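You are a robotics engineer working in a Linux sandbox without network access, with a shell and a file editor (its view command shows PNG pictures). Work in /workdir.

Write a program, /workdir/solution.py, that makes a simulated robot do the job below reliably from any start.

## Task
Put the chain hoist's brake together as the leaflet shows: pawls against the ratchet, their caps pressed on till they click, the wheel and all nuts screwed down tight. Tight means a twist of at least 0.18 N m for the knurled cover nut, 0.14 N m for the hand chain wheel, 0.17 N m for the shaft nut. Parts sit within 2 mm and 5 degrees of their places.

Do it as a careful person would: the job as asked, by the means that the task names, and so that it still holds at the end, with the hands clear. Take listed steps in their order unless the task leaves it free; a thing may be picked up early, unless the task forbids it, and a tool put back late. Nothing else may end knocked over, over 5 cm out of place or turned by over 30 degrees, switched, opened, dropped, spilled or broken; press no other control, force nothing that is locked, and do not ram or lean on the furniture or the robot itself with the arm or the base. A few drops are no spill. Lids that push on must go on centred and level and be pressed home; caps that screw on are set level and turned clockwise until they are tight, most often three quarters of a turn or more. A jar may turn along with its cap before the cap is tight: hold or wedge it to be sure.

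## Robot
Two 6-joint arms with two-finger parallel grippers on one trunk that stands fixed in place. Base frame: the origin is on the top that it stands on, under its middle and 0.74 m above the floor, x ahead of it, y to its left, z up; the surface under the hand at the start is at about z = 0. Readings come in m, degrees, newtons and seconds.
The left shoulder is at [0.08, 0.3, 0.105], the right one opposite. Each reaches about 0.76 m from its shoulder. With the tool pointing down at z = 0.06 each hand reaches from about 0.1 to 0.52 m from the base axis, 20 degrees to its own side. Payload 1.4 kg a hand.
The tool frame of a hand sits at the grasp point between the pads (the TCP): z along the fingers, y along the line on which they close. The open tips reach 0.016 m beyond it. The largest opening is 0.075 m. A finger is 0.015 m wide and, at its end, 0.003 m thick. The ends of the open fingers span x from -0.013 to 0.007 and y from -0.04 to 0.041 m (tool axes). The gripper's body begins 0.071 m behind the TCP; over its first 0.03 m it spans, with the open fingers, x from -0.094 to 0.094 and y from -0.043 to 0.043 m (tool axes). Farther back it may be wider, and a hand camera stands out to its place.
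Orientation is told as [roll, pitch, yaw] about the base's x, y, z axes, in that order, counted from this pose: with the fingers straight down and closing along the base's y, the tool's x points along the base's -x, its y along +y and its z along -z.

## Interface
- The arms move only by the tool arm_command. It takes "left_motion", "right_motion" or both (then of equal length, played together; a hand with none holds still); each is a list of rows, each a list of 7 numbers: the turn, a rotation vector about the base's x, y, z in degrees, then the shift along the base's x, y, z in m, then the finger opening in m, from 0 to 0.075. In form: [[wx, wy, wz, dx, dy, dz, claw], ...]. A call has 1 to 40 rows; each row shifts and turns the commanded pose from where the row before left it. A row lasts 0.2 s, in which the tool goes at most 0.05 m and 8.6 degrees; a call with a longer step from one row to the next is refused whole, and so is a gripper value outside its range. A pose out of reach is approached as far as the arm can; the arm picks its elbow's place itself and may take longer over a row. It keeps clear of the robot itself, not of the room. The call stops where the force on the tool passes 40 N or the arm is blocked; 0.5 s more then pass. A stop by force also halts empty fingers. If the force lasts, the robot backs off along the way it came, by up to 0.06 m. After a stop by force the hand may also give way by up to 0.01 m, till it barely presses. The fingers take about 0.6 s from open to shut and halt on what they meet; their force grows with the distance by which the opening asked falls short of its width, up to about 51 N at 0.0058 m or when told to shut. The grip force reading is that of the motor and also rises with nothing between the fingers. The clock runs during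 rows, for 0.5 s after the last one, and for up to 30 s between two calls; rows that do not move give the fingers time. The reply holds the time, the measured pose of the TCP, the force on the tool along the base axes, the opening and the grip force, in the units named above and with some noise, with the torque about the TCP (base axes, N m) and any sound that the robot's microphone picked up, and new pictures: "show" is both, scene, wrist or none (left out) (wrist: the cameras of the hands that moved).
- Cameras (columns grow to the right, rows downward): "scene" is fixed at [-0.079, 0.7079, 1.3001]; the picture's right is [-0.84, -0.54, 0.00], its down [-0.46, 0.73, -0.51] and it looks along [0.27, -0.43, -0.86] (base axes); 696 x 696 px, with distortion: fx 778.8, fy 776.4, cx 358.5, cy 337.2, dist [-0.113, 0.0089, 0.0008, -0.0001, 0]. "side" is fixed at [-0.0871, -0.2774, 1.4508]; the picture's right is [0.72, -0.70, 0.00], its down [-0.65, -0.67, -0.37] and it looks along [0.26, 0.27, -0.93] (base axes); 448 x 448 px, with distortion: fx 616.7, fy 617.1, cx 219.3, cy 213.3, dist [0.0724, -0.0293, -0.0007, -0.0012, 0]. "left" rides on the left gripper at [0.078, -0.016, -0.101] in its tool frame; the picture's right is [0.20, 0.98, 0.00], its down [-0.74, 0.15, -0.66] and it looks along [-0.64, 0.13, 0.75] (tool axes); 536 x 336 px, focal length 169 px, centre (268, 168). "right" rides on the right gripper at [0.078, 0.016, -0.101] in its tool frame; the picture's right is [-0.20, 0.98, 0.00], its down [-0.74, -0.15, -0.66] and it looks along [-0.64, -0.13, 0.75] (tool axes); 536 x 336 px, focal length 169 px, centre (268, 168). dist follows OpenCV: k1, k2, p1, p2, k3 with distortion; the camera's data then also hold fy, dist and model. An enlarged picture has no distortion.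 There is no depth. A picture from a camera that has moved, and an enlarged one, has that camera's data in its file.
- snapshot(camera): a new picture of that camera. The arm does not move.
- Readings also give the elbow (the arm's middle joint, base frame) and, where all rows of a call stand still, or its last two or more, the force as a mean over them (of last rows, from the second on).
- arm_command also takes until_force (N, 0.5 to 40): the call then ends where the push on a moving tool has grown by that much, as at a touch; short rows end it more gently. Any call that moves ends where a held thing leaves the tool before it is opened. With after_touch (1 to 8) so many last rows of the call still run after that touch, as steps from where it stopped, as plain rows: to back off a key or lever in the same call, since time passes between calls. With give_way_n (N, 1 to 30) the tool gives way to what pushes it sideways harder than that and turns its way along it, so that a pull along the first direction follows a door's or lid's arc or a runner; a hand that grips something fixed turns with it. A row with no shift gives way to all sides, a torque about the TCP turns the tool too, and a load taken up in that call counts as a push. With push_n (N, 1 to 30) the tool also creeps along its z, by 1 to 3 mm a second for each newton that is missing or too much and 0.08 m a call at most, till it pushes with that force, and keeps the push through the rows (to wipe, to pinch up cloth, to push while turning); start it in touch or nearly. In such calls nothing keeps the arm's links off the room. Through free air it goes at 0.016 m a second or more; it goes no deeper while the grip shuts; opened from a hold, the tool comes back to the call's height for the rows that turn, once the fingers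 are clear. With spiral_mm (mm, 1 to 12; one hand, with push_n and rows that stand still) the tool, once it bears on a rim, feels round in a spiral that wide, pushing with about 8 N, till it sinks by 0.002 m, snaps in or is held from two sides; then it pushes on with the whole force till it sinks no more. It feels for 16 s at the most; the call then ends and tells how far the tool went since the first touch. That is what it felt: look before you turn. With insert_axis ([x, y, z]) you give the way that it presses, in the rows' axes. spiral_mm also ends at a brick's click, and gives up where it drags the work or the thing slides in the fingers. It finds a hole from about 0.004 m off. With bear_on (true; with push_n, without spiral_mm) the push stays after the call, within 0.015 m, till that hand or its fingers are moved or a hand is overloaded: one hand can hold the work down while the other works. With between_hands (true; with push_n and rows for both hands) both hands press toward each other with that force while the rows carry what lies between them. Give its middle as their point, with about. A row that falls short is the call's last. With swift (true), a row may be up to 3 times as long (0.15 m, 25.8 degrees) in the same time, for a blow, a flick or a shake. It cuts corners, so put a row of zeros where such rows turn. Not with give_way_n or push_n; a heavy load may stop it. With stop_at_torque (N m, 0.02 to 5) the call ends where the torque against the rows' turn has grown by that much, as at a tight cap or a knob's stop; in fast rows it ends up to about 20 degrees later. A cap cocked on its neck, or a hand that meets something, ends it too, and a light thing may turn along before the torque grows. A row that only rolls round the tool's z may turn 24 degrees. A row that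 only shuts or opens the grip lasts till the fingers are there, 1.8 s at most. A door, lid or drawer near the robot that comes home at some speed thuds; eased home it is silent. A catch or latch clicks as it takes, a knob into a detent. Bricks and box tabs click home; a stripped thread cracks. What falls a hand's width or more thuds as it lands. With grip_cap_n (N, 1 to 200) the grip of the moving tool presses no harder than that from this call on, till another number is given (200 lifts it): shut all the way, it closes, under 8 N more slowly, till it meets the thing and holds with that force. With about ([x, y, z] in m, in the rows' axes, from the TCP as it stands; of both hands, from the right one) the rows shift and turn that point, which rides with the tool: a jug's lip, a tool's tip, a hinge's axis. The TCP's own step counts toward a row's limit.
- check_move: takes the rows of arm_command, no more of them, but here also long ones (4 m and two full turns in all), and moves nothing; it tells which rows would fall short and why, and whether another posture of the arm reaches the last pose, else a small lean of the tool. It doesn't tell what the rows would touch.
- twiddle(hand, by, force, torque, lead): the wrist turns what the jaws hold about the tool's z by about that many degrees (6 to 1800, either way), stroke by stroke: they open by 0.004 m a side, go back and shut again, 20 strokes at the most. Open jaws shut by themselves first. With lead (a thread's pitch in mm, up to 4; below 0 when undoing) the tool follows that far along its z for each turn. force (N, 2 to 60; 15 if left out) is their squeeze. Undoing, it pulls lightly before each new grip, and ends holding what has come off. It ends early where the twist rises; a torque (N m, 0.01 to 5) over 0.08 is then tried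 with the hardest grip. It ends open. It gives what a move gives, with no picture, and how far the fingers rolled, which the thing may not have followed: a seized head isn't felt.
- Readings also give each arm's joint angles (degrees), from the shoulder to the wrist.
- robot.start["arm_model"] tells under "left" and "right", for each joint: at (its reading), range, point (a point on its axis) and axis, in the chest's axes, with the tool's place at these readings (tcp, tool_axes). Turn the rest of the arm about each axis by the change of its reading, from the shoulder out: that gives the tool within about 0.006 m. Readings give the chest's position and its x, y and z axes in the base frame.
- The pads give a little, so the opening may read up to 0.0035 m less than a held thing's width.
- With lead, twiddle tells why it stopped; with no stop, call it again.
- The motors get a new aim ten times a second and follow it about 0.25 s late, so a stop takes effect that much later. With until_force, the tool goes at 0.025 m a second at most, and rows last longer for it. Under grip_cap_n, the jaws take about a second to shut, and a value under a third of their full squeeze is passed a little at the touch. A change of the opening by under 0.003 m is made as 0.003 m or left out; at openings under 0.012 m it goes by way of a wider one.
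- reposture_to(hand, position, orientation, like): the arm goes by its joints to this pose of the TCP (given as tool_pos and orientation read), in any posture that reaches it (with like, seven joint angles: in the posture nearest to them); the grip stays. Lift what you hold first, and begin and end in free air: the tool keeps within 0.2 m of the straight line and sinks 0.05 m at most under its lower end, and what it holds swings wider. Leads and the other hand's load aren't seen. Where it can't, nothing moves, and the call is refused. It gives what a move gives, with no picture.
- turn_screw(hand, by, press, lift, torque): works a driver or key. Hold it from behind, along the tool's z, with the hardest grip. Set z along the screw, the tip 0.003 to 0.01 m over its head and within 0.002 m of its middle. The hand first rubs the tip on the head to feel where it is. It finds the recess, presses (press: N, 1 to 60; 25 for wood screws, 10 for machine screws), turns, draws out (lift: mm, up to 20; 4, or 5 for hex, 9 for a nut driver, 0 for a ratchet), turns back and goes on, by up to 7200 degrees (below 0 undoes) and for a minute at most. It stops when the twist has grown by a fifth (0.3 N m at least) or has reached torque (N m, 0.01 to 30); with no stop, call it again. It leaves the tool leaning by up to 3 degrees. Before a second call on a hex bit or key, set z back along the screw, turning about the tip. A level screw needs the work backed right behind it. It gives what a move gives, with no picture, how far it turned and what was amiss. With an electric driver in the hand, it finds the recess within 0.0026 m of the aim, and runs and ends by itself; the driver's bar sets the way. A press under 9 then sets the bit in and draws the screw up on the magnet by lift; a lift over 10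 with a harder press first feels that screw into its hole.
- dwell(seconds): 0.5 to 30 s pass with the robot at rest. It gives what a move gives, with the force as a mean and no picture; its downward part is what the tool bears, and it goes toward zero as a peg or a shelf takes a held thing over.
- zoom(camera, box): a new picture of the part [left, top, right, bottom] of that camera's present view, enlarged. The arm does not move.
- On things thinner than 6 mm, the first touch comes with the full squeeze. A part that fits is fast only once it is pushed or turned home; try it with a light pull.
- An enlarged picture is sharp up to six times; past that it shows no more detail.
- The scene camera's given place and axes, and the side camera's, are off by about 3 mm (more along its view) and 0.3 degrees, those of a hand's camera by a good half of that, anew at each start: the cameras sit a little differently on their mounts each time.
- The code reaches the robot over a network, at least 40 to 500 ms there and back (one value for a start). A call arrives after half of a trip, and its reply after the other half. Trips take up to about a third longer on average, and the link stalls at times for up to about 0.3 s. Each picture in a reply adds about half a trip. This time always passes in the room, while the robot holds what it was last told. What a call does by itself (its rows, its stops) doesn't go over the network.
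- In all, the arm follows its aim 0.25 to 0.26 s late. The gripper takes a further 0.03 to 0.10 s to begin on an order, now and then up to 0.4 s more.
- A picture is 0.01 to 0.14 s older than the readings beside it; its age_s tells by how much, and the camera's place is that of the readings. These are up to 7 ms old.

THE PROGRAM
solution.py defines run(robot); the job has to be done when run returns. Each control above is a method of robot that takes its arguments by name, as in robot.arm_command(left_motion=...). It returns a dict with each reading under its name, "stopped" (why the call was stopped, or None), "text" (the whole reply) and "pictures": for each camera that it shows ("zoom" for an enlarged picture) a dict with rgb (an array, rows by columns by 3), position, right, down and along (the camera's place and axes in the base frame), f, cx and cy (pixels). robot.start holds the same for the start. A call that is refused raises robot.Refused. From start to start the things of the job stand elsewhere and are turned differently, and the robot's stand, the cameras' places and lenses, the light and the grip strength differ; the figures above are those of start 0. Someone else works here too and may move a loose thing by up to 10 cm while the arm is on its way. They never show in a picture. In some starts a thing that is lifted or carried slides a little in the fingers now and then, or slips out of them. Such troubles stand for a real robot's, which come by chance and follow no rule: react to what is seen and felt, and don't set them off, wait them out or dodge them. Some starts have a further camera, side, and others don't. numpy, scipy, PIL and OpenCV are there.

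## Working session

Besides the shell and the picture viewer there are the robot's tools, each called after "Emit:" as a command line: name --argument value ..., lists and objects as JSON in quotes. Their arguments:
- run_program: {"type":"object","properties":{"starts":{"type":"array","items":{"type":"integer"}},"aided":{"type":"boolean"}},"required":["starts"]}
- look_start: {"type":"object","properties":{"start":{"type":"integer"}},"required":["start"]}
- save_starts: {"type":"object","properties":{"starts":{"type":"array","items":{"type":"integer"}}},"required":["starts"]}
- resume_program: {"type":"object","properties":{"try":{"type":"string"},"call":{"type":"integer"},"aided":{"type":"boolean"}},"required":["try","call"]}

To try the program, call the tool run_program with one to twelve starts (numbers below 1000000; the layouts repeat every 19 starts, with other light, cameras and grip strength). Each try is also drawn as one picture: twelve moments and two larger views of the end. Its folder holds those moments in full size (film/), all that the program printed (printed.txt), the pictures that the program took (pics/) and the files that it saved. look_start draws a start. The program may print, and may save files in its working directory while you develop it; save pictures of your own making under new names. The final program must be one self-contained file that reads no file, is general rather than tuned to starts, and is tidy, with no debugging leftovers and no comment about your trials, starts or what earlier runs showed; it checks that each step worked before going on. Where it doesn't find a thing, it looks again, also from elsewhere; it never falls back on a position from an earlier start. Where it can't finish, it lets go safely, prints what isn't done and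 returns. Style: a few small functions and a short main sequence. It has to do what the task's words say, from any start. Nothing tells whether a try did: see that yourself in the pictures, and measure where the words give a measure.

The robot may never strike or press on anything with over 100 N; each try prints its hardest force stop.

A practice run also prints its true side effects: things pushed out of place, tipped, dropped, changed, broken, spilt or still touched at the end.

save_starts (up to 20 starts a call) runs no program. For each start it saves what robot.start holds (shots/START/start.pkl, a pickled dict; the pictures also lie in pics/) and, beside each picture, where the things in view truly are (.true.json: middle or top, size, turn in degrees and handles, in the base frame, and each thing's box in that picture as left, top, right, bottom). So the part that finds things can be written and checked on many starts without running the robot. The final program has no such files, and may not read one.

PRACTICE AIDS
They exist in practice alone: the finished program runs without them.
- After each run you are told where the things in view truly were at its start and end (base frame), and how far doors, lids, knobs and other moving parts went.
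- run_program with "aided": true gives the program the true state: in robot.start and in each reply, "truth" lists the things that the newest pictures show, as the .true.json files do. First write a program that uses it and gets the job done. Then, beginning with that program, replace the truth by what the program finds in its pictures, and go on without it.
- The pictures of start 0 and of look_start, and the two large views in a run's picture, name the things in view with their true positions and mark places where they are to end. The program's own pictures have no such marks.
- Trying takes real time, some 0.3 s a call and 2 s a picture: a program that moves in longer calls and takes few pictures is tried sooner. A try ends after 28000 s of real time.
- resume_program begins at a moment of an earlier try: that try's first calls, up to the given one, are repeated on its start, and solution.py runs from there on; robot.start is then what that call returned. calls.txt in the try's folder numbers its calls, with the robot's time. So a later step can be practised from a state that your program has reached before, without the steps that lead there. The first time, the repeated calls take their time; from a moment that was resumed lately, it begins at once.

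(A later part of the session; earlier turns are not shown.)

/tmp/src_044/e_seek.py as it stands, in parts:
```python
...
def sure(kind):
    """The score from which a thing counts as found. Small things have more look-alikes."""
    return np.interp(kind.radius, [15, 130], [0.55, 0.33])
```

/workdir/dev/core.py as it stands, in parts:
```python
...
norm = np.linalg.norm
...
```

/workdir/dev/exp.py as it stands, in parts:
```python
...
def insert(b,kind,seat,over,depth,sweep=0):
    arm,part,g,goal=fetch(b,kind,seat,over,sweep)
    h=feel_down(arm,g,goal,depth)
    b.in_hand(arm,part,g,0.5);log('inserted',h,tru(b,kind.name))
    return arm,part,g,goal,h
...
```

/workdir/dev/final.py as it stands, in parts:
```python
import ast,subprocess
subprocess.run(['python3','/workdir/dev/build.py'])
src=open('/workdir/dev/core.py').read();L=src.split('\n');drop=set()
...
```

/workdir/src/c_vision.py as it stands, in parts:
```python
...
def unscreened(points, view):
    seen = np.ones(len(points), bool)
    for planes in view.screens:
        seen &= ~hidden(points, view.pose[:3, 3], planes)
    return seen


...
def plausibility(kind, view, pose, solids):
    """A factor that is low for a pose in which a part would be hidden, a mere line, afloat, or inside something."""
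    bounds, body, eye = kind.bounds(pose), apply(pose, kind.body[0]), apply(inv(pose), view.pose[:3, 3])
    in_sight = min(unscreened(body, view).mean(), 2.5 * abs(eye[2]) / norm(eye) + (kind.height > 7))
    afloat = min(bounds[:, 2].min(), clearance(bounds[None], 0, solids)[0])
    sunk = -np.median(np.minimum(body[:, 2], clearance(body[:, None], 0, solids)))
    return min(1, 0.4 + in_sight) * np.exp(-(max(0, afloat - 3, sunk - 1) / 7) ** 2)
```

View /tmp/a.png

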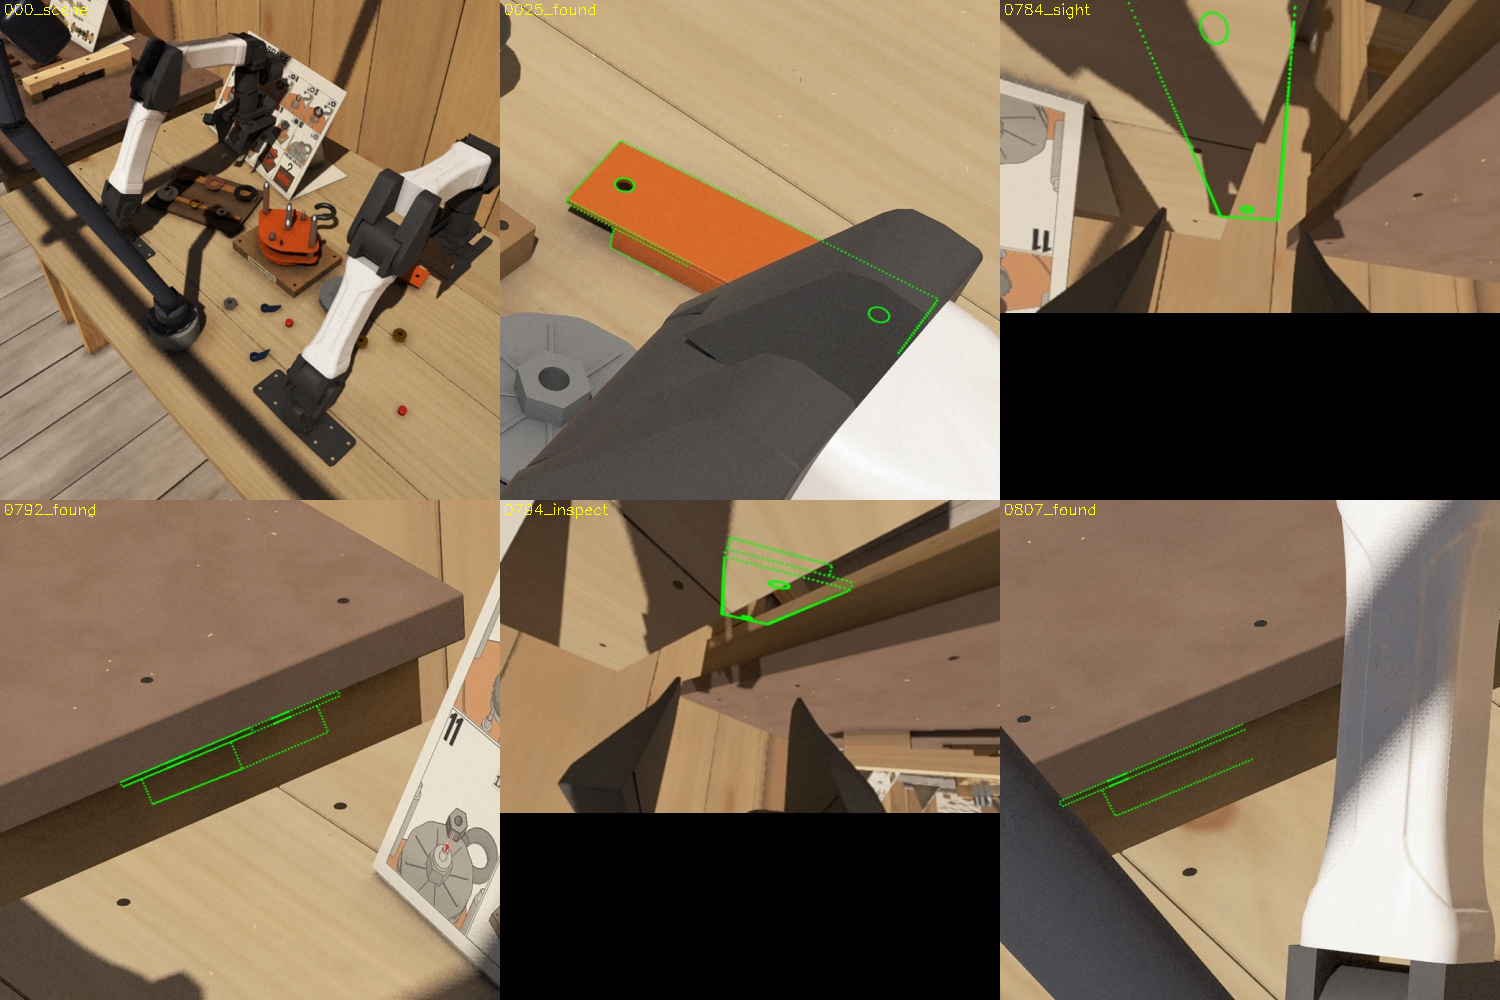

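```bash
cd /workdir; cat > dev/t51.py <<'E'
import glob,re,sys,os,collections
import numpy as np
S=collections.defaultdict(lambda:([],[]))
for f in sorted(glob.glob('/workdir/runs/04[0-9]_start*/dev.txt')):
    L=open(f).read().split('\n')
    k=[i for i,l in enumerate(L) if 'SURVEYED' in l]
    if not k: continue
    truth=collections.defaultdict(list)
    for l in L[k[0]+1:k[0]+22]:
        m=re.match(r'\d+ [\d.]+ +([a-z ]+) \[(.*?)\] -?\d+ err \[(.*?)\]',l)
        if m:
            p=np.array(m[2].split(),float)[:2];e=np.array(m[3].split(),float);truth[m[1].strip()].append(p-e)
    for l in L[:k[0]]:
        m=re.match(r'\d+ [\d.]+ found +([\d.]+) \[.*?\] \[(.*?)\] ([a-z ]+) (scene|side|left|right)$',l)
        if m and truth[m[3]]:
            p=np.array(m[2].split(),float)[:2];d=min(np.linalg.norm(p-t) for t in truth[m[3]])
            S[m[3]][int(d>35)].append(float(m[1]))
for k,(a,b) in S.items(): print(k,'true',sorted(a)[:14],'median',np.median(a),len(a),'| false',sorted(b)[::-1][:6])
E
python3 dev/t51.py; awk '$1>=812 && $1<=819' runs/044_start201/moves.txt | cut -c1-200
```

```text
wheel guard true [0.13, 0.32, 0.58, 0.6, 0.61, 0.62, 0.63, 0.67, 0.68, 0.69, 0.7, 0.71, 0.72, 0.73] median 0.74 29 | false [0.46, 0.14, 0.1, 0.07, 0.06]
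hand chain wheel true [0.49, 0.53, 0.58, 0.63, 0.63, 0.64, 0.64, 0.64, 0.65, 0.65, 0.65, 0.65, 0.66, 0.66] median 0.665 28 | false [0.21, 0.2, 0.2, 0.19, 0.18, 0.18]
pawl true [0.57, 0.7, 0.73, 0.73, 0.73, 0.74, 0.75, 0.76, 0.76, 0.77, 0.77, 0.77, 0.78, 0.78] median 0.81 56 | false [0.28, 0.25, 0.24, 0.23, 0.22, 0.22]
pawl cap true [0.0, 0.09, 0.1, 0.48, 0.53, 0.55, 0.56, 0.56, 0.57, 0.58, 0.58, 0.6, 0.6, 0.61] median 0.66 62 | false [0.23, 0.19, 0.17, 0.16, 0.15, 0.15]
knurled cover nut true [0.26, 0.33, 0.38, 0.72, 0.75, 0.78, 0.78, 0.79, 0.79, 0.8, 0.8, 0.8, 0.8, 0.8] median 0.83 59 | false [0.3, 0.28, 0.21, 0.2, 0.19, 0.18]
shaft nut true [0.41, 0.56, 0.7, 0.75, 0.75, 0.75, 0.76, 0.76, 0.77, 0.77, 0.78, 0.8, 0.8, 0.8] median 0.81 28 | false [0.36, 0.34, 0.34, 0.3, 0.27, 0.27]
812 1213.0 l 1 [0.4, 1.7, -0.3, 1.8, 1.7, 1.5] 0.0 {} -> [362.9, 121.4, 205.1] F [-2.4, 3.6, -2.8] M [-0.02, -0.07, 0.08] w 25.8 60.1 
813 1213.8 l 1 [-0.5, -1.7, 0.3, -1.3, -1.7, -1.9] 0.0 {} -> [359.5, 119.9, 201.5] F [1.8, -3.3, 2.3] M [0.0, 0.07, -0.02] w 25.8 59.7 
814 1214.7 l 1 [0.7, 2.4, -0.4, 1.9, 1.9, -0.2] 0.0 {} -> [362.6, 121.1, 202.6] F [-2.1, 2.1, -2.8] M [0.0, -0.03, 0.08] w 25.8 60.2 
815 1215.5 l 1 [-0.6, -2.4, 0.4, -1.8, -2.3, 0.3] 0.0 {} -> [360.0, 119.6, 201.7] F [2.2, -2.4, 1.8] M [0.0, 0.04, -0.02] w 25.8 60.0 
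817 1217.2 l 2 [0.0, 0.0, -0.0, -0.0, -0.1, -3.5] 0.0 {} -> [359.6, 118.9, 198.8] F [3.3, -4.6, 3.1] M [0.18, 0.27, 0.02] w 25.8 59.8 
818 1218.1 l 1 [0.0, 0.0, -0.0, -0.0, -0.0, -1.3] 0.0 {} -> [359.8, 119.0, 198.6] F [1.5, -2.4, 4.4] M [0.01, 0.13, 0.01] w 25.8 59.8 
819 1223.5 l 24 [-0.7, 0.8, -119.9, -0.3, 6.5, -2.2] 0.0 {'stop_at_torque': 0.3} -> [360.0, 127.0, 196.0] F [-5.8, -1.3, -3.3] M [0.07, -0.22, 0.05] w 25.8 59.7 
```

```bash
cd /workdir; cat > /tmp/e7.py <<'E'
import sys; sys.path.insert(0,'/workdir/dev'); from sub import sub
sub('e_seek.py','''    return np.interp(kind.radius, [15, 130], [0.55, 0.33])''','''    return 0.33 if isinstance(kind, Fixture) else 0.53''')
sub('c_vision.py','''    in_sight = min(unscreened(body, view).mean(), 2.5 * abs(eye[2]) / norm(eye) + (kind.height > 7))
''','''    stout = kind.height > 7 and kind.radius < 60
    in_sight = min(unscreened(body, view).mean(), 2.5 * abs(eye[2]) / norm(eye) + stout)
''')
E
python3 /tmp/e7.py; python3 dev/final.py; cp solution.py /tmp/solution_048.py; rm -rf /tmp/src_048; cp -r src /tmp/src_048; grep -n "open(\|import " solution.py
```

```text
2024 lines; long: []
6:import itertools
7:from dataclasses import dataclass, field, replace
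8:from functools import cached_property
10:import cv2
11:import numpy as np
12:from scipy.spatial import ConvexHull
13:from scipy.spatial.transform import Rotation
```

Emit:
run_program --starts '[304,305,307,308,310,311,312,314,317,318,319,322]'

```text
start 304: the program ran to its end; ended at 2319 s after 1245 calls; force stops 0; side effects: none; picture: runs/048_start304/film.png
truly, at the start (base frame, m): brake hub middle [0.356, 0.449, 0.03], turned -123.0 degrees; friction disc middle [0.433, 0.403, 0.023], turned -123.0 degrees; friction disc middle [0.387, 0.331, 0.023], turned -123.0 degrees; bronze bush middle [0.313, 0.382, 0.024], turned -123.0 degrees; ratchet ring middle [0.338, 0.256, 0.024], turned -123.0 degrees; check washer middle [0.272, 0.32, 0.023], turned -123.0 degrees; pawl middle [0.218, -0.125, 0.004], turned -79.0 degrees; pawl middle [0.311, -0.098, 0.004], turned -75.0 degrees; wheel guard middle [0.45, -0.26, 0.009], turned 173.0 degrees; pawl cap middle [0.317, -0.181, 0.006], turned -78.0 degrees; knurled cover nut middle [0.382, -0.164, 0.007], turned -86.0 degrees; pawl cap middle [0.127, -0.219, 0.006], turned 119.0 degrees; knurled cover nut middle [0.279, -0.396, 0.007], turned 31.0 degrees; hand chain wheel middle [0.499, -0.104, 0.02], turned -2.0 degrees; shaft nut middle [0.1, -0.002, 0.006], turned -113.0 degrees; brake parts rest middle [0.348, 0.354, 0.011], turned -123.0 degrees
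truly, at the end (base frame, m): brake hub middle [0.36, 0.05, 0.094], turned 171.0 degrees; friction disc middle [0.36, 0.049, 0.093], turned 178.0 degrees; friction disc middle [0.36, 0.049, 0.102], turned -177.0 degrees; ratchet ring middle [0.36, 0.049, 0.097], turned -176.0 degrees; check washer middle [0.36, 0.049, 0.146], turned 161.0 degrees; pawl middle [0.322, 0.043, 0.097], turned -88.0 degrees; pawl middle [0.399, 0.057, 0.097], turned 91.0 degrees; wheel guard middle [0.36, 0.051, 0.156], turned -90.0 degrees; pawl cap middle [0.407, 0.05, 0.107], turned -40.0 degrees; knurled cover nut middle [0.36, 0.12, 0.171], turned -19.0 degrees; knurled cover nut middle [0.36, -0.02, 0.171], turned 165.0 degrees; hand chain wheel middle [0.36, 0.05, 0.123], turned 59.0 degrees; shaft nut middle [0.36, 0.05, 0.153], turned 73.0 degrees; chalk flask middle [0.1, -0.98, 0.051], turned -90.0 degrees; brake parts rest middle [0.348, 0.354, 0.011], turned -123.0 degrees; pocket tape middle [0.1, -1.055, 0.015], turned -90.0 degrees
Mishap: the ratchet ring does not sit right.
Mishap: the ratchet ring does not sit right.
Mishap: the pawl cap is not where it was.
Mishap: the hand chain wheel came out of the hand.
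Mishap: the hand chain wheel is not between the fingers.

start 305: the program ran to its end; ended at 2084 s after 1359 calls; force stops 0; side effects: none; picture: runs/048_start305/film.png
truly, at the start (base frame, m): brake hub middle [0.187, 0.467, 0.03], turned -81.0 degrees; friction disc middle [0.276, 0.485, 0.023], turned -81.0 degrees; friction disc middle [0.29, 0.4, 0.023], turned -81.0 degrees; bronze bush middle [0.201, 0.389, 0.024], turned -81.0 degrees; ratchet ring middle [0.305, 0.313, 0.024], turned -81.0 degrees; check washer middle [0.213, 0.315, 0.023], turned -81.0 degrees; pawl middle [0.215, 0.072, 0.004], turned -118.0 degrees; pawl middle [0.21, -0.046, 0.004], turned -68.0 degrees; wheel guard middle [0.57, -0.104, 0.009], turned -80.0 degrees; pawl cap middle [0.165, -0.077, 0.006], turned 2.0 degrees; knurled cover nut middle [0.276, -0.206, 0.007], turned 167.0 degrees; pawl cap middle [0.195, -0.188, 0.006], turned 109.0 degrees; knurled cover nut middle [0.366, -0.233, 0.007], turned -144.0 degrees; hand chain wheel middle [0.347, -0.082, 0.02], turned -99.0 degrees; shaft nut middle [0.23, 0.197, 0.006], turned -146.0 degrees; brake parts rest middle [0.246, 0.391, 0.011], turned -81.0 degrees
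truly, at the end (base frame, m): brake hub middle [0.36, 0.15, 0.094], turned -120.0 degrees; friction disc middle [0.36, 0.149, 0.093], turned -150.0 degrees; friction disc middle [0.36, 0.15, 0.102], turned -159.0 degrees; bronze bush middle [0.361, 0.15, 0.097], turned 171.0 degrees; ratchet ring middle [0.361, 0.15, 0.097], turned -61.0 degrees; check washer middle [0.361, 0.15, 0.146], turned -51.0 degrees; pawl middle [0.398, 0.157, 0.097], turned 92.0 degrees; pawl middle [0.322, 0.143, 0.097], turned -89.0 degrees; wheel guard middle [0.361, 0.151, 0.156], turned -90.0 degrees; pawl cap middle [0.407, 0.15, 0.107], turned 46.0 degrees; knurled cover nut middle [0.36, 0.22, 0.171], turned -107.0 degrees; pawl cap middle [0.313, 0.15, 0.107], turned 149.0 degrees; knurled cover nut middle [0.36, 0.08, 0.171], turned -76.0 degrees; hand chain wheel middle [0.36, 0.15, 0.123], turned 1.0 degrees; shaft nut middle [0.36, 0.15, 0.153], turned 32.0 degrees; chalk flask middle [0.1, -0.88, 0.051], turned -90.0 degrees
Mishap: the pawl is not where it was.
Mishap: the pawl does not sit right.

start 307: the program ran to its end; ended at 2006 s after 1048 calls; force stops 0; side effects: none; picture: runs/048_start307/film.png
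truly, at the start (base frame, m): brake hub middle [0.268, 0.466, 0.03], turned -101.0 degrees; friction disc middle [0.357, 0.453, 0.023], turned -101.0 degrees; friction disc middle [0.342, 0.368, 0.023], turned -101.0 degrees; bronze bush middle [0.254, 0.388, 0.024], turned -101.0 degrees; ratchet ring middle [0.325, 0.281, 0.024], turned -101.0 degrees; check washer middle [0.24, 0.314, 0.023], turned -101.0 degrees; pawl middle [0.147, -0.037, 0.004], turned -86.0 degrees; pawl middle [0.082, -0.034, 0.004], turned -80.0 degrees; wheel guard middle [0.196, -0.353, 0.009], turned 74.0 degrees; pawl cap middle [0.029, -0.094, 0.006], turned 60.0 degrees; knurled cover nut middle [0.194, -0.219, 0.007], turned -106.0 degrees; pawl cap middle [-0.007, -0.181, 0.006], turned -177.0 degrees; knurled cover nut middle [0.367, -0.226, 0.007], turned 18.0 degrees; hand chain wheel middle [0.368, -0.072, 0.02], turned 166.0 degrees; shaft nut middle [0.152, 0.034, 0.006], turned 126.0 degrees; brake parts rest middle [0.297, 0.374, 0.011], turned -101.0 degrees
truly, at the end (base frame, m): brake hub middle [0.31, 0.1, 0.094], turned -179.0 degrees; friction disc middle [0.311, 0.1, 0.093], turned -176.0 degrees; friction disc middle [0.31, 0.1, 0.102], turned -176.0 degrees; bronze bush middle [0.311, 0.1, 0.097], turned 154.0 degrees; ratchet ring middle [0.311, 0.1, 0.097], turned 180.0 degrees; check washer middle [0.31, 0.099, 0.146], turned 160.0 degrees; pawl middle [0.348, 0.107, 0.097], turned 92.0 degrees; pawl middle [0.272, 0.093, 0.097], turned -89.0 degrees; wheel guard middle [0.309, 0.099, 0.156], turned -90.0 degrees; pawl cap middle [0.357, 0.1, 0.107], turned -27.0 degrees; knurled cover nut middle [0.31, 0.17, 0.171], turned -14.0 degrees; pawl cap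 middle [0.263, 0.1, 0.107], turned -144.0 degrees; knurled cover nut middle [0.31, 0.03, 0.171], turned 77.0 degrees; hand chain wheel middle [0.31, 0.1, 0.123], turned -82.0 degrees; shaft nut middle [0.31, 0.1, 0.153], turned -107.0 degrees; chalk flask middle [0.05, -0.93, 0.051], turned -90.0 degrees
Mishap: the right arm was stopped on its way: stopped in row 3 (right hand): the held thing left the tool; the commanded pose is now the measured one.
Mishap: the pawl cap is not well in the hand.

start 308: the program ran to its end; ended at 1766 s after 1134 calls; force stops 0; side effects: none; picture: runs/048_start308/film.png
truly, at the start (base frame, m): brake hub middle [0.168, 0.175, 0.03], turned -65.0 degrees; friction disc middle [0.248, 0.217, 0.023], turned -65.0 degrees; friction disc middle [0.285, 0.139, 0.023], turned -65.0 degrees; bronze bush middle [0.202, 0.103, 0.024], turned -65.0 degrees; ratchet ring middle [0.323, 0.059, 0.024], turned -65.0 degrees; check washer middle [0.235, 0.035, 0.023], turned -65.0 degrees; pawl middle [0.252, -0.279, 0.004], turned -109.0 degrees; pawl middle [0.227, -0.337, 0.004], turned -84.0 degrees; wheel guard middle [0.421, -0.551, 0.009], turned 92.0 degrees; pawl cap middle [0.25, -0.399, 0.006], turned -159.0 degrees; knurled cover nut middle [0.344, -0.429, 0.007], turned 25.0 degrees; pawl cap middle [0.224, -0.501, 0.006], turned -177.0 degrees; knurled cover nut middle [0.208, -0.446, 0.007], turned -33.0 degrees; hand chain wheel middle [0.437, -0.338, 0.02], turned -91.0 degrees; shaft nut middle [0.153, -0.224, 0.006], turned -151.0 degrees; brake parts rest middle [0.245, 0.118, 0.011], turned -65.0 degrees
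truly, at the end (base frame, m): brake hub middle [0.36, -0.15, 0.094], turned -107.0 degrees; friction disc middle [0.36, -0.15, 0.102], turned -114.0 degrees; friction disc middle [0.361, -0.15, 0.093], turned -117.0 degrees; bronze bush middle [0.361, -0.151, 0.097], turned -107.0 degrees; ratchet ring middle [0.361, -0.151, 0.097], turned -118.0 degrees; check washer middle [0.36, -0.149, 0.146], turned -122.0 degrees; pawl middle [0.322, -0.157, 0.097], turned -88.0 degrees; pawl middle [0.398, -0.143, 0.097], turned 91.0 degrees; wheel guard middle [0.36, -0.149, 0.156], turned -90.0 degrees; pawl cap middle [0.313, -0.15, 0.107], turned -71.0 degrees; knurled cover nut middle [0.36, -0.08, 0.171], turned 140.0 degrees; pawl cap middle [0.407, -0.15, 0.107], turned -101.0 degrees; knurled cover nut middle [0.36, -0.22, 0.171], turned 117.0 degrees; hand chain wheel middle [0.36, -0.15, 0.123], turned -10.0 degrees; shaft nut middle [0.36, -0.15, 0.153], turned 7.0 degrees
Mishap: the friction disc does not go over its pin.
Mishap: the right arm is kept from its way.

start 310: the program ran to its end; ended at 1762 s after 1096 calls; force stops 0; side effects: none; picture: runs/048_start310/film.png
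truly, at the start (base frame, m): brake hub middle [0.237, 0.446, 0.03], turned -87.0 degrees; friction disc middle [0.327, 0.454, 0.023], turned -87.0 degrees; friction disc middle [0.332, 0.368, 0.023], turned -87.0 degrees; bronze bush middle [0.242, 0.366, 0.024], turned -87.0 degrees; ratchet ring middle [0.337, 0.279, 0.024], turned -87.0 degrees; check washer middle [0.246, 0.291, 0.023], turned -87.0 degrees; pawl middle [0.324, -0.12, 0.004], turned -56.0 degrees; pawl middle [0.241, -0.21, 0.004], turned -101.0 degrees; wheel guard middle [0.506, -0.336, 0.009], turned -27.0 degrees; pawl cap middle [0.247, -0.159, 0.006], turned 84.0 degrees; knurled cover nut middle [0.385, -0.257, 0.007], turned -103.0 degrees; pawl cap middle [0.325, -0.402, 0.006], turned -160.0 degrees; knurled cover nut middle [0.295, -0.273, 0.007], turned -15.0 degrees; hand chain wheel middle [0.47, -0.155, 0.02], turned 96.0 degrees; shaft nut middle [0.258, 0.005, 0.006], turned -1.0 degrees; brake parts rest middle [0.287, 0.363, 0.011], turned -87.0 degrees
truly, at the end (base frame, m): brake hub middle [0.36, 0.05, 0.094], turned 170.0 degrees; friction disc middle [0.36, 0.05, 0.102], turned -178.0 degrees; ratchet ring middle [0.361, 0.051, 0.097], turned -102.0 degrees; check washer middle [0.36, 0.05, 0.146], turned -80.0 degrees; pawl middle [0.399, 0.057, 0.097], turned 91.0 degrees; pawl middle [0.322, 0.043, 0.097], turned -87.0 degrees; wheel guard middle [0.36, 0.051, 0.156], turned 90.0 degrees; pawl cap middle [0.407, 0.05, 0.107], turned 135.0 degrees; knurled cover nut middle [0.36, -0.02, 0.171], turned -17.0 degrees; pawl cap middle [0.313, 0.05, 0.107], turned -41.0 degrees; knurled cover nut middle [0.36, 0.12, 0.171], turned 24.0 degrees; hand chain wheel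 middle [0.36, 0.05, 0.123], turned 179.0 degrees; shaft nut middle [0.36, 0.05, 0.153], turned 13.0 degrees; chalk flask middle [0.1, -0.98, 0.051], turned -90.0 degrees; brake parts rest middle [0.287, 0.363, 0.011], turned -87.0 degrees
Mishap: the pawl cap is not where it was.

start 311: the program ran to its end; ended at 1793 s after 1025 calls; force stops 0; side effects: none; picture: runs/048_start311/film.png
truly, at the start (base frame, m): brake hub middle [0.174, 0.207, 0.03], turned -94.0 degrees; friction disc middle [0.264, 0.204, 0.023], turned -94.0 degrees; friction disc middle [0.258, 0.118, 0.023], turned -94.0 degrees; bronze bush middle [0.169, 0.127, 0.024], turned -94.0 degrees; ratchet ring middle [0.252, 0.029, 0.024], turned -94.0 degrees; check washer middle [0.164, 0.052, 0.023], turned -94.0 degrees; pawl middle [0.266, -0.306, 0.004], turned -73.0 degrees; pawl middle [0.356, -0.318, 0.004], turned -59.0 degrees; wheel guard middle [0.518, -0.543, 0.009], turned -135.0 degrees; pawl cap middle [0.235, -0.369, 0.006], turned -98.0 degrees; knurled cover nut middle [0.347, -0.536, 0.007], turned 175.0 degrees; pawl cap middle [0.288, -0.584, 0.006], turned -31.0 degrees; knurled cover nut middle [0.373, -0.427, 0.007], turned 75.0 degrees; hand chain wheel middle [0.515, -0.339, 0.02], turned 79.0 degrees; shaft nut middle [0.154, -0.302, 0.006], turned 66.0 degrees; brake parts rest middle [0.213, 0.119, 0.011], turned -94.0 degrees
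truly, at the end (base frame, m): brake hub middle [0.36, -0.15, 0.094], turned -139.0 degrees; friction disc middle [0.361, -0.15, 0.102], turned -148.0 degrees; friction disc middle [0.361, -0.149, 0.093], turned -147.0 degrees; bronze bush middle [0.36, -0.149, 0.097], turned -139.0 degrees; ratchet ring middle [0.36, -0.149, 0.097], turned -137.0 degrees; check washer middle [0.36, -0.15, 0.146], turned -124.0 degrees; pawl middle [0.322, -0.157, 0.097], turned -88.0 degrees; pawl middle [0.399, -0.143, 0.097], turned 91.0 degrees; wheel guard middle [0.361, -0.149, 0.156], turned -90.0 degrees; pawl cap middle [0.313, -0.15, 0.107], turned -2.0 degrees; knurled cover nut middle [0.36, -0.08, 0.171], turned -53.0 degrees; pawl cap middle [0.407, -0.15, 0.107], turned 44.0 degrees; knurled cover nut middle [0.36, -0.22, 0.171], turned 166.0 degrees; hand chain wheel middle [0.36, -0.15, 0.123], turned 170.0 degrees; shaft nut middle [0.36, -0.15, 0.153], turned 83.0 degrees

start 312: the program ran to its end; ended at 1556 s after 1003 calls; force stops 0; side effects: none; picture: runs/048_start312/film.png
truly, at the start (base frame, m): brake hub middle [0.248, 0.286, 0.03], turned -73.0 degrees; friction disc middle [0.333, 0.316, 0.023], turned -73.0 degrees; friction disc middle [0.359, 0.234, 0.023], turned -73.0 degrees; bronze bush middle [0.272, 0.21, 0.024], turned -73.0 degrees; ratchet ring middle [0.386, 0.149, 0.024], turned -73.0 degrees; check washer middle [0.295, 0.138, 0.023], turned -73.0 degrees; pawl middle [0.282, -0.266, 0.004], turned -79.0 degrees; pawl middle [0.212, -0.298, 0.004], turned -122.0 degrees; wheel guard middle [0.512, -0.542, 0.009], turned -49.0 degrees; pawl cap middle [0.198, -0.378, 0.006], turned 35.0 degrees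; knurled cover nut middle [0.314, -0.35, 0.007], turned 78.0 degrees; pawl cap middle [0.236, -0.422, 0.006], turned -2.0 degrees; knurled cover nut middle [0.244, -0.516, 0.007], turned -9.0 degrees; hand chain wheel middle [0.429, -0.266, 0.02], turned 155.0 degrees; shaft nut middle [0.173, -0.204, 0.006], turned 132.0 degrees; brake parts rest middle [0.317, 0.218, 0.011], turned -73.0 degrees
truly, at the end (base frame, m): brake hub middle [0.36, -0.1, 0.094], turned -56.0 degrees; friction disc middle [0.36, -0.1, 0.102], turned -95.0 degrees; friction disc middle [0.36, -0.1, 0.093], turned -116.0 degrees; bronze bush middle [0.36, -0.1, 0.097], turned -109.0 degrees; ratchet ring middle [0.361, -0.1, 0.097], turned -115.0 degrees; check washer middle [0.361, -0.1, 0.146], turned -111.0 degrees; pawl middle [0.399, -0.093, 0.097], turned 91.0 degrees; pawl middle [0.322, -0.107, 0.097], turned -88.0 degrees; wheel guard middle [0.36, -0.099, 0.156], turned 90.0 degrees; pawl cap middle [0.313, -0.1, 0.107], turned 154.0 degrees; knurled cover nut middle [0.36, -0.17, 0.171], turned 156.0 degrees; pawl cap middle [0.407, -0.1, 0.107], turned 94.0 degrees; knurled cover nut middle [0.36, -0.03, 0.171], turned 133.0 degrees; hand chain wheel middle [0.36, -0.1, 0.123], turned -120.0 degrees; shaft nut middle [0.36, -0.1, 0.153], turned 143.0 degrees; packing block middle [0.24, 0.965, 0.018], turned -90.0 degrees

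start 314: the program ran to its end; ended at 1827 s after 1094 calls; force stops 0; side effects: none; picture: runs/048_start314/film.png
truly, at the start (base frame, m): brake hub middle [0.45, 0.483, 0.03], turned -126.0 degrees; friction disc middle [0.525, 0.433, 0.023], turned -126.0 degrees; friction disc middle [0.474, 0.363, 0.023], turned -126.0 degrees; bronze bush middle [0.403, 0.419, 0.024], turned -126.0 degrees; ratchet ring middle [0.422, 0.291, 0.024], turned -126.0 degrees; check washer middle [0.359, 0.358, 0.023], turned -126.0 degrees; pawl middle [0.182, 0.178, 0.004], turned -102.0 degrees; pawl middle [0.241, 0.008, 0.004], turned -149.0 degrees; wheel guard middle [0.241, -0.272, 0.009], turned -44.0 degrees; pawl cap middle [0.16, -0.023, 0.006], turned -137.0 degrees; knurled cover nut middle [0.125, -0.054, 0.007], turned -151.0 degrees; pawl cap middle [0.065, -0.106, 0.006], turned -124.0 degrees; knurled cover nut middle [0.139, -0.157, 0.007], turned 143.0 degrees; hand chain wheel middle [0.27, -0.098, 0.02], turned -138.0 degrees; shaft nut middle [0.239, 0.223, 0.006], turned 158.0 degrees; brake parts rest middle [0.437, 0.388, 0.011], turned -126.0 degrees
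truly, at the end (base frame, m): brake hub middle [0.361, 0.134, 0.094], turned 175.0 degrees; friction disc middle [0.361, 0.134, 0.102], turned -170.0 degrees; friction disc middle [0.361, 0.134, 0.093], turned -172.0 degrees; bronze bush middle [0.361, 0.134, 0.097], turned -176.0 degrees; ratchet ring middle [0.36, 0.134, 0.097], turned -160.0 degrees; check washer middle [0.361, 0.134, 0.146], turned 165.0 degrees; pawl middle [0.328, 0.157, 0.097], turned -135.0 degrees; pawl middle [0.393, 0.112, 0.097], turned 48.0 degrees; wheel guard middle [0.361, 0.135, 0.156], turned 45.0 degrees; pawl cap middle [0.394, 0.101, 0.107], turned -98.0 degrees; knurled cover nut middle [0.41, 0.184, 0.171], turned -38.0 degrees; pawl cap middle [0.327, 0.168, 0.107], turned -11.0 degrees; knurled cover nut middle [0.311, 0.085, 0.171], turned -101.0 degrees; hand chain wheel middle [0.361, 0.134, 0.123], turned -66.0 degrees; shaft nut middle [0.361, 0.134, 0.153], turned -32.0 degrees; tool holder leaflet middle [-0.255, -0.65, 0.133], turned -135.0 degrees

start 317: the program ran to its end; ended at 1884 s after 1184 calls; force stops 0; side effects: none; picture: runs/048_start317/film.png
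truly, at the start (base frame, m): brake hub middle [0.223, 0.337, 0.03], turned -68.0 degrees; friction disc middle [0.306, 0.373, 0.023], turned -68.0 degrees; friction disc middle [0.338, 0.293, 0.023], turned -68.0 degrees; bronze bush middle [0.253, 0.262, 0.024], turned -68.0 degrees; ratchet ring middle [0.371, 0.21, 0.024], turned -68.0 degrees; check washer middle [0.281, 0.193, 0.023], turned -68.0 degrees; pawl middle [0.18, -0.086, 0.004], turned -80.0 degrees; pawl middle [0.086, -0.156, 0.004], turned -61.0 degrees; wheel guard middle [0.458, -0.176, 0.009], turned 100.0 degrees; pawl cap middle [0.18, -0.141, 0.006], turned 50.0 degrees; knurled cover nut middle [0.252, -0.269, 0.007], turned -146.0 degrees; pawl cap middle [0.195, -0.416, 0.006], turned -77.0 degrees; knurled cover nut middle [0.321, -0.311, 0.007], turned 102.0 degrees; hand chain wheel middle [0.305, -0.178, 0.02], turned -94.0 degrees; shaft nut middle [0.123, -0.024, 0.006], turned -83.0 degrees; brake parts rest middle [0.297, 0.274, 0.011], turned -68.0 degrees
truly, at the end (base frame, m): brake hub middle [0.31, 0.0, 0.094], turned -92.0 degrees; friction disc middle [0.309, -0.001, 0.102], turned -94.0 degrees; friction disc middle [0.309, -0.001, 0.093], turned -95.0 degrees; bronze bush middle [0.309, -0.001, 0.097], turned -69.0 degrees; ratchet ring middle [0.309, -0.001, 0.097], turned -100.0 degrees; check washer middle [0.31, -0.001, 0.146], turned -90.0 degrees; pawl middle [0.349, 0.007, 0.097], turned 92.0 degrees; pawl middle [0.272, -0.007, 0.097], turned -88.0 degrees; wheel guard middle [0.309, 0.001, 0.156], turned 90.0 degrees; pawl cap middle [0.357, 0.0, 0.107], turned 65.0 degrees; knurled cover nut middle [0.31, 0.07, 0.171], turned -62.0 degrees; pawl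 cap middle [0.263, 0.0, 0.107], turned 72.0 degrees; knurled cover nut middle [0.31, -0.07, 0.171], turned -167.0 degrees; hand chain wheel middle [0.31, 0.0, 0.123], turned -50.0 degrees; shaft nut middle [0.31, 0.0, 0.153], turned 64.0 degrees; chalk flask middle [0.05, -1.03, 0.051], turned -90.0 degrees
Mishap: the knurled cover nut is not where it was.

start 318: the program ran to its end; ended at 1791 s after 1089 calls; force stops 0; side effects: none; picture: runs/048_start318/film.png
truly, at the start (base frame, m): brake hub middle [0.325, 0.239, 0.03], turned -109.0 degrees; friction disc middle [0.411, 0.212, 0.023], turned -109.0 degrees; friction disc middle [0.383, 0.131, 0.023], turned -109.0 degrees; bronze bush middle [0.299, 0.164, 0.024], turned -109.0 degrees; ratchet ring middle [0.353, 0.047, 0.024], turned -109.0 degrees; check washer middle [0.274, 0.093, 0.023], turned -109.0 degrees; pawl middle [0.138, -0.2, 0.004], turned -115.0 degrees; pawl middle [0.238, -0.393, 0.004], turned -84.0 degrees; wheel guard middle [0.57, -0.414, 0.009], turned 26.0 degrees; pawl cap middle [0.129, -0.459, 0.006], turned 89.0 degrees; knurled cover nut middle [0.182, -0.386, 0.007], turned 152.0 degrees; pawl cap middle [0.149, -0.54, 0.006], turned 99.0 degrees; knurled cover nut middle [0.425, -0.56, 0.007], turned -48.0 degrees; hand chain wheel middle [0.397, -0.343, 0.02], turned -106.0 degrees; shaft nut middle [0.237, -0.167, 0.006], turned 16.0 degrees; brake parts rest middle [0.339, 0.144, 0.011], turned -109.0 degrees
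truly, at the end (base frame, m): brake hub middle [0.36, -0.15, 0.094], turned -139.0 degrees; friction disc middle [0.361, -0.151, 0.102], turned 167.0 degrees; friction disc middle [0.361, -0.15, 0.093], turned -146.0 degrees; bronze bush middle [0.361, -0.15, 0.097], turned -138.0 degrees; ratchet ring middle [0.361, -0.15, 0.097], turned -150.0 degrees; check washer middle [0.361, -0.15, 0.146], turned -137.0 degrees; pawl middle [0.322, -0.157, 0.097], turned -88.0 degrees; pawl middle [0.398, -0.143, 0.097], turned 91.0 degrees; wheel guard middle [0.361, -0.149, 0.156], turned 90.0 degrees; knurled cover nut middle [0.36, -0.22, 0.171], turned -45.0 degrees; pawl cap middle [0.407, -0.15, 0.107], turned -153.0 degrees; knurled cover nut middle [0.36, -0.08, 0.171], turned 75.0 degrees; hand chain wheel middle [0.36, -0.15, 0.123], turned -10.0 degrees; shaft nut middle [0.36, -0.15, 0.153], turned 13.0 degrees; packing block middle [0.24, 0.915, 0.018], turned -90.0 degrees
Mishap: the friction disc is not well in the hand.
Mishap: the pawl does not sit right.

start 319: the program ran to its end; ended at 2410 s after 1472 calls; force stops 1, the hardest at 45 N; side effects: none; picture: runs/048_start319/film.png
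truly, at the start (base frame, m): brake hub middle [0.37, 0.443, 0.03], turned -90.0 degrees; friction disc middle [0.46, 0.447, 0.023], turned -90.0 degrees; friction disc middle [0.461, 0.361, 0.023], turned -90.0 degrees; bronze bush middle [0.371, 0.363, 0.024], turned -90.0 degrees; ratchet ring middle [0.462, 0.272, 0.024], turned -90.0 degrees; check washer middle [0.372, 0.288, 0.023], turned -90.0 degrees; pawl middle [0.196, -0.021, 0.004], turned -85.0 degrees; pawl middle [0.198, -0.106, 0.004], turned -114.0 degrees; wheel guard middle [0.392, -0.348, 0.009], turned -108.0 degrees; pawl cap middle [0.194, -0.216, 0.006], turned -161.0 degrees; knurled cover nut middle [0.234, -0.261, 0.007], turned 177.0 degrees; pawl cap middle [0.228, -0.166, 0.006], turned -66.0 degrees; knurled cover nut middle [0.276, -0.336, 0.007], turned 109.0 degrees; hand chain wheel middle [0.416, -0.148, 0.02], turned 177.0 degrees; shaft nut middle [0.149, 0.097, 0.006], turned -28.0 degrees; brake parts rest middle [0.416, 0.358, 0.011], turned -90.0 degrees
truly, at the end (base frame, m): brake hub middle [0.36, 0.05, 0.094], turned -163.0 degrees; friction disc middle [0.359, 0.05, 0.093], turned 179.0 degrees; friction disc middle [0.359, 0.05, 0.102], turned 173.0 degrees; bronze bush middle [0.359, 0.049, 0.097], turned -180.0 degrees; ratchet ring middle [0.359, 0.049, 0.097], turned -100.0 degrees; check washer middle [0.36, 0.049, 0.146], turned -59.0 degrees; pawl middle [0.322, 0.043, 0.097], turned -87.0 degrees; pawl middle [0.399, 0.057, 0.097], turned 91.0 degrees; wheel guard middle [0.361, 0.051, 0.156], turned -90.0 degrees; pawl cap middle [0.313, 0.05, 0.107], turned -127.0 degrees; knurled cover nut middle [0.36, 0.12, 0.171], turned -82.0 degrees; pawl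 cap middle [0.407, 0.05, 0.107], turned -20.0 degrees; knurled cover nut middle [0.36, -0.02, 0.171], turned -106.0 degrees; hand chain wheel middle [0.36, 0.05, 0.123], turned -138.0 degrees; shaft nut middle [0.36, 0.05, 0.153], turned 133.0 degrees; chalk flask middle [0.1, -0.98, 0.051], turned -90.0 degrees
Mishap: the brake hub is not well in the hand.
Mishap: the friction disc is not well in the hand.
Mishap: the pawl does not sit right.
Mishap: the pawl does not sit right.
Mishap: the pawl is not well in the hand.
Mishap: the pawl does not sit right.
Mishap: the pawl is not between the fingers.
Mishap: the pawl does not sit right.
Mishap: the pawl does not sit right.
Mishap: the pawl does not sit right.
Mishap: the hand chain wheel is not between the fingers.

start 322: the program ran to its end; ended at 1808 s after 1090 calls; force stops 0; side effects: marking kit leaflet was pushed out of place; picture: runs/048_start322/film.png
truly, at the start (base frame, m): brake hub middle [0.522, 0.569, 0.03], turned -162.0 degrees; friction disc middle [0.553, 0.485, 0.023], turned -162.0 degrees; friction disc middle [0.471, 0.458, 0.023], turned -162.0 degrees; bronze bush middle [0.446, 0.544, 0.024], turned -162.0 degrees; ratchet ring middle [0.387, 0.43, 0.024], turned -162.0 degrees; check washer middle [0.375, 0.521, 0.023], turned -162.0 degrees; pawl middle [0.2, 0.244, 0.004], turned -126.0 degrees; pawl middle [0.114, 0.187, 0.004], turned -113.0 degrees; wheel guard middle [0.18, -0.148, 0.009], turned -132.0 degrees; pawl cap middle [0.07, 0.074, 0.006], turned 98.0 degrees; knurled cover nut middle [0.207, -0.008, 0.007], turned 129.0 degrees; pawl cap middle [0.002, -0.08, 0.006], turned -55.0 degrees; knurled cover nut middle [0.116, -0.017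, 0.007], turned -155.0 degrees; hand chain wheel middle [0.384, 0.008, 0.02], turned -65.0 degrees; shaft nut middle [0.277, 0.368, 0.006], turned -90.0 degrees; brake parts rest middle [0.455, 0.5, 0.011], turned -162.0 degrees
truly, at the end (base frame, m): brake hub middle [0.361, 0.205, 0.094], turned 151.0 degrees; friction disc middle [0.36, 0.205, 0.102], turned 154.0 degrees; friction disc middle [0.361, 0.204, 0.093], turned 143.0 degrees; bronze bush middle [0.361, 0.205, 0.097], turned 150.0 degrees; ratchet ring middle [0.361, 0.205, 0.097], turned 174.0 degrees; check washer middle [0.361, 0.205, 0.146], turned 143.0 degrees; pawl middle [0.393, 0.183, 0.097], turned 46.0 degrees; pawl middle [0.329, 0.227, 0.097], turned -134.0 degrees; wheel guard middle [0.361, 0.204, 0.156], turned 45.0 degrees; pawl cap middle [0.394, 0.172, 0.107], turned -158.0 degrees; knurled cover nut middle [0.41, 0.255, 0.171], turned -118.0 degrees; pawl cap middle [0.327, 0.238, 0.107], turned -41.0 degrees; knurled cover nut middle [0.311, 0.156, 0.171], turned -32.0 degrees; hand chain wheel middle [0.361, 0.205, 0.123], turned -5.0 degrees; shaft nut middle [0.361, 0.205, 0.153], turned -82.0 degrees; tool holder leaflet middle [-0.206, -0.606, 0.133], turned -148.0 degrees
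Mishap: the right arm was stopped on its way: stopped in row 21 (right hand): the arm was blocked; the commanded pose is now the measured one.
Mishap: the hand chain wheel is not well in the hand.
```

```bash
cd /workdir; ls runs/048_start322 runs/048_start322/film; grep -v "zoom\|arm_command$" runs/048_start322/calls.txt | head -30; cat runs/048_start322/printed.txt | head
```

```text
runs/048_start322:
calls.txt
film
film.png
pics
printed.txt
solution.py

runs/048_start322/film:
00_0s.png
01_49s.png
02_94s.png
03_186s.png
04_296s.png
05_458s.png
06_626s.png
07_812s.png
08_980s.png
09_1205s.png
10_1488s.png
11_1808s.png
3 0.7 s snapshot
18 49.0 s snapshot
33 65.0 s snapshot
34 65.6 s snapshot
36 67.5 s check_move
126 191.5 s check_move
176 257.5 s check_move
219 303.2 s check_move
260 344.1 s check_move
304 389.8 s check_move
347 446.2 s check_move
348 446.3 s check_move
349 446.4 s check_move
361 473.0 s snapshot
368 529.5 s check_move
369 529.6 s check_move
370 529.8 s check_move
394 564.1 s check_move
447 634.7 s check_move
485 676.5 s check_move
487 682.1 s check_move
492 694.4 s snapshot
498 719.7 s check_move
499 728.2 s check_move
527 763.7 s check_move
574 816.4 s check_move
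589 837.9 s snapshot
596 866.7 s check_move
689 1021.6 s check_move
724 1057.2 s check_move
Mishap: the right arm was stopped on its way: stopped in row 21 (right hand): the arm was blocked; the commanded pose is now the measured one.
Mishap: the hand chain wheel is not well in the hand.
```

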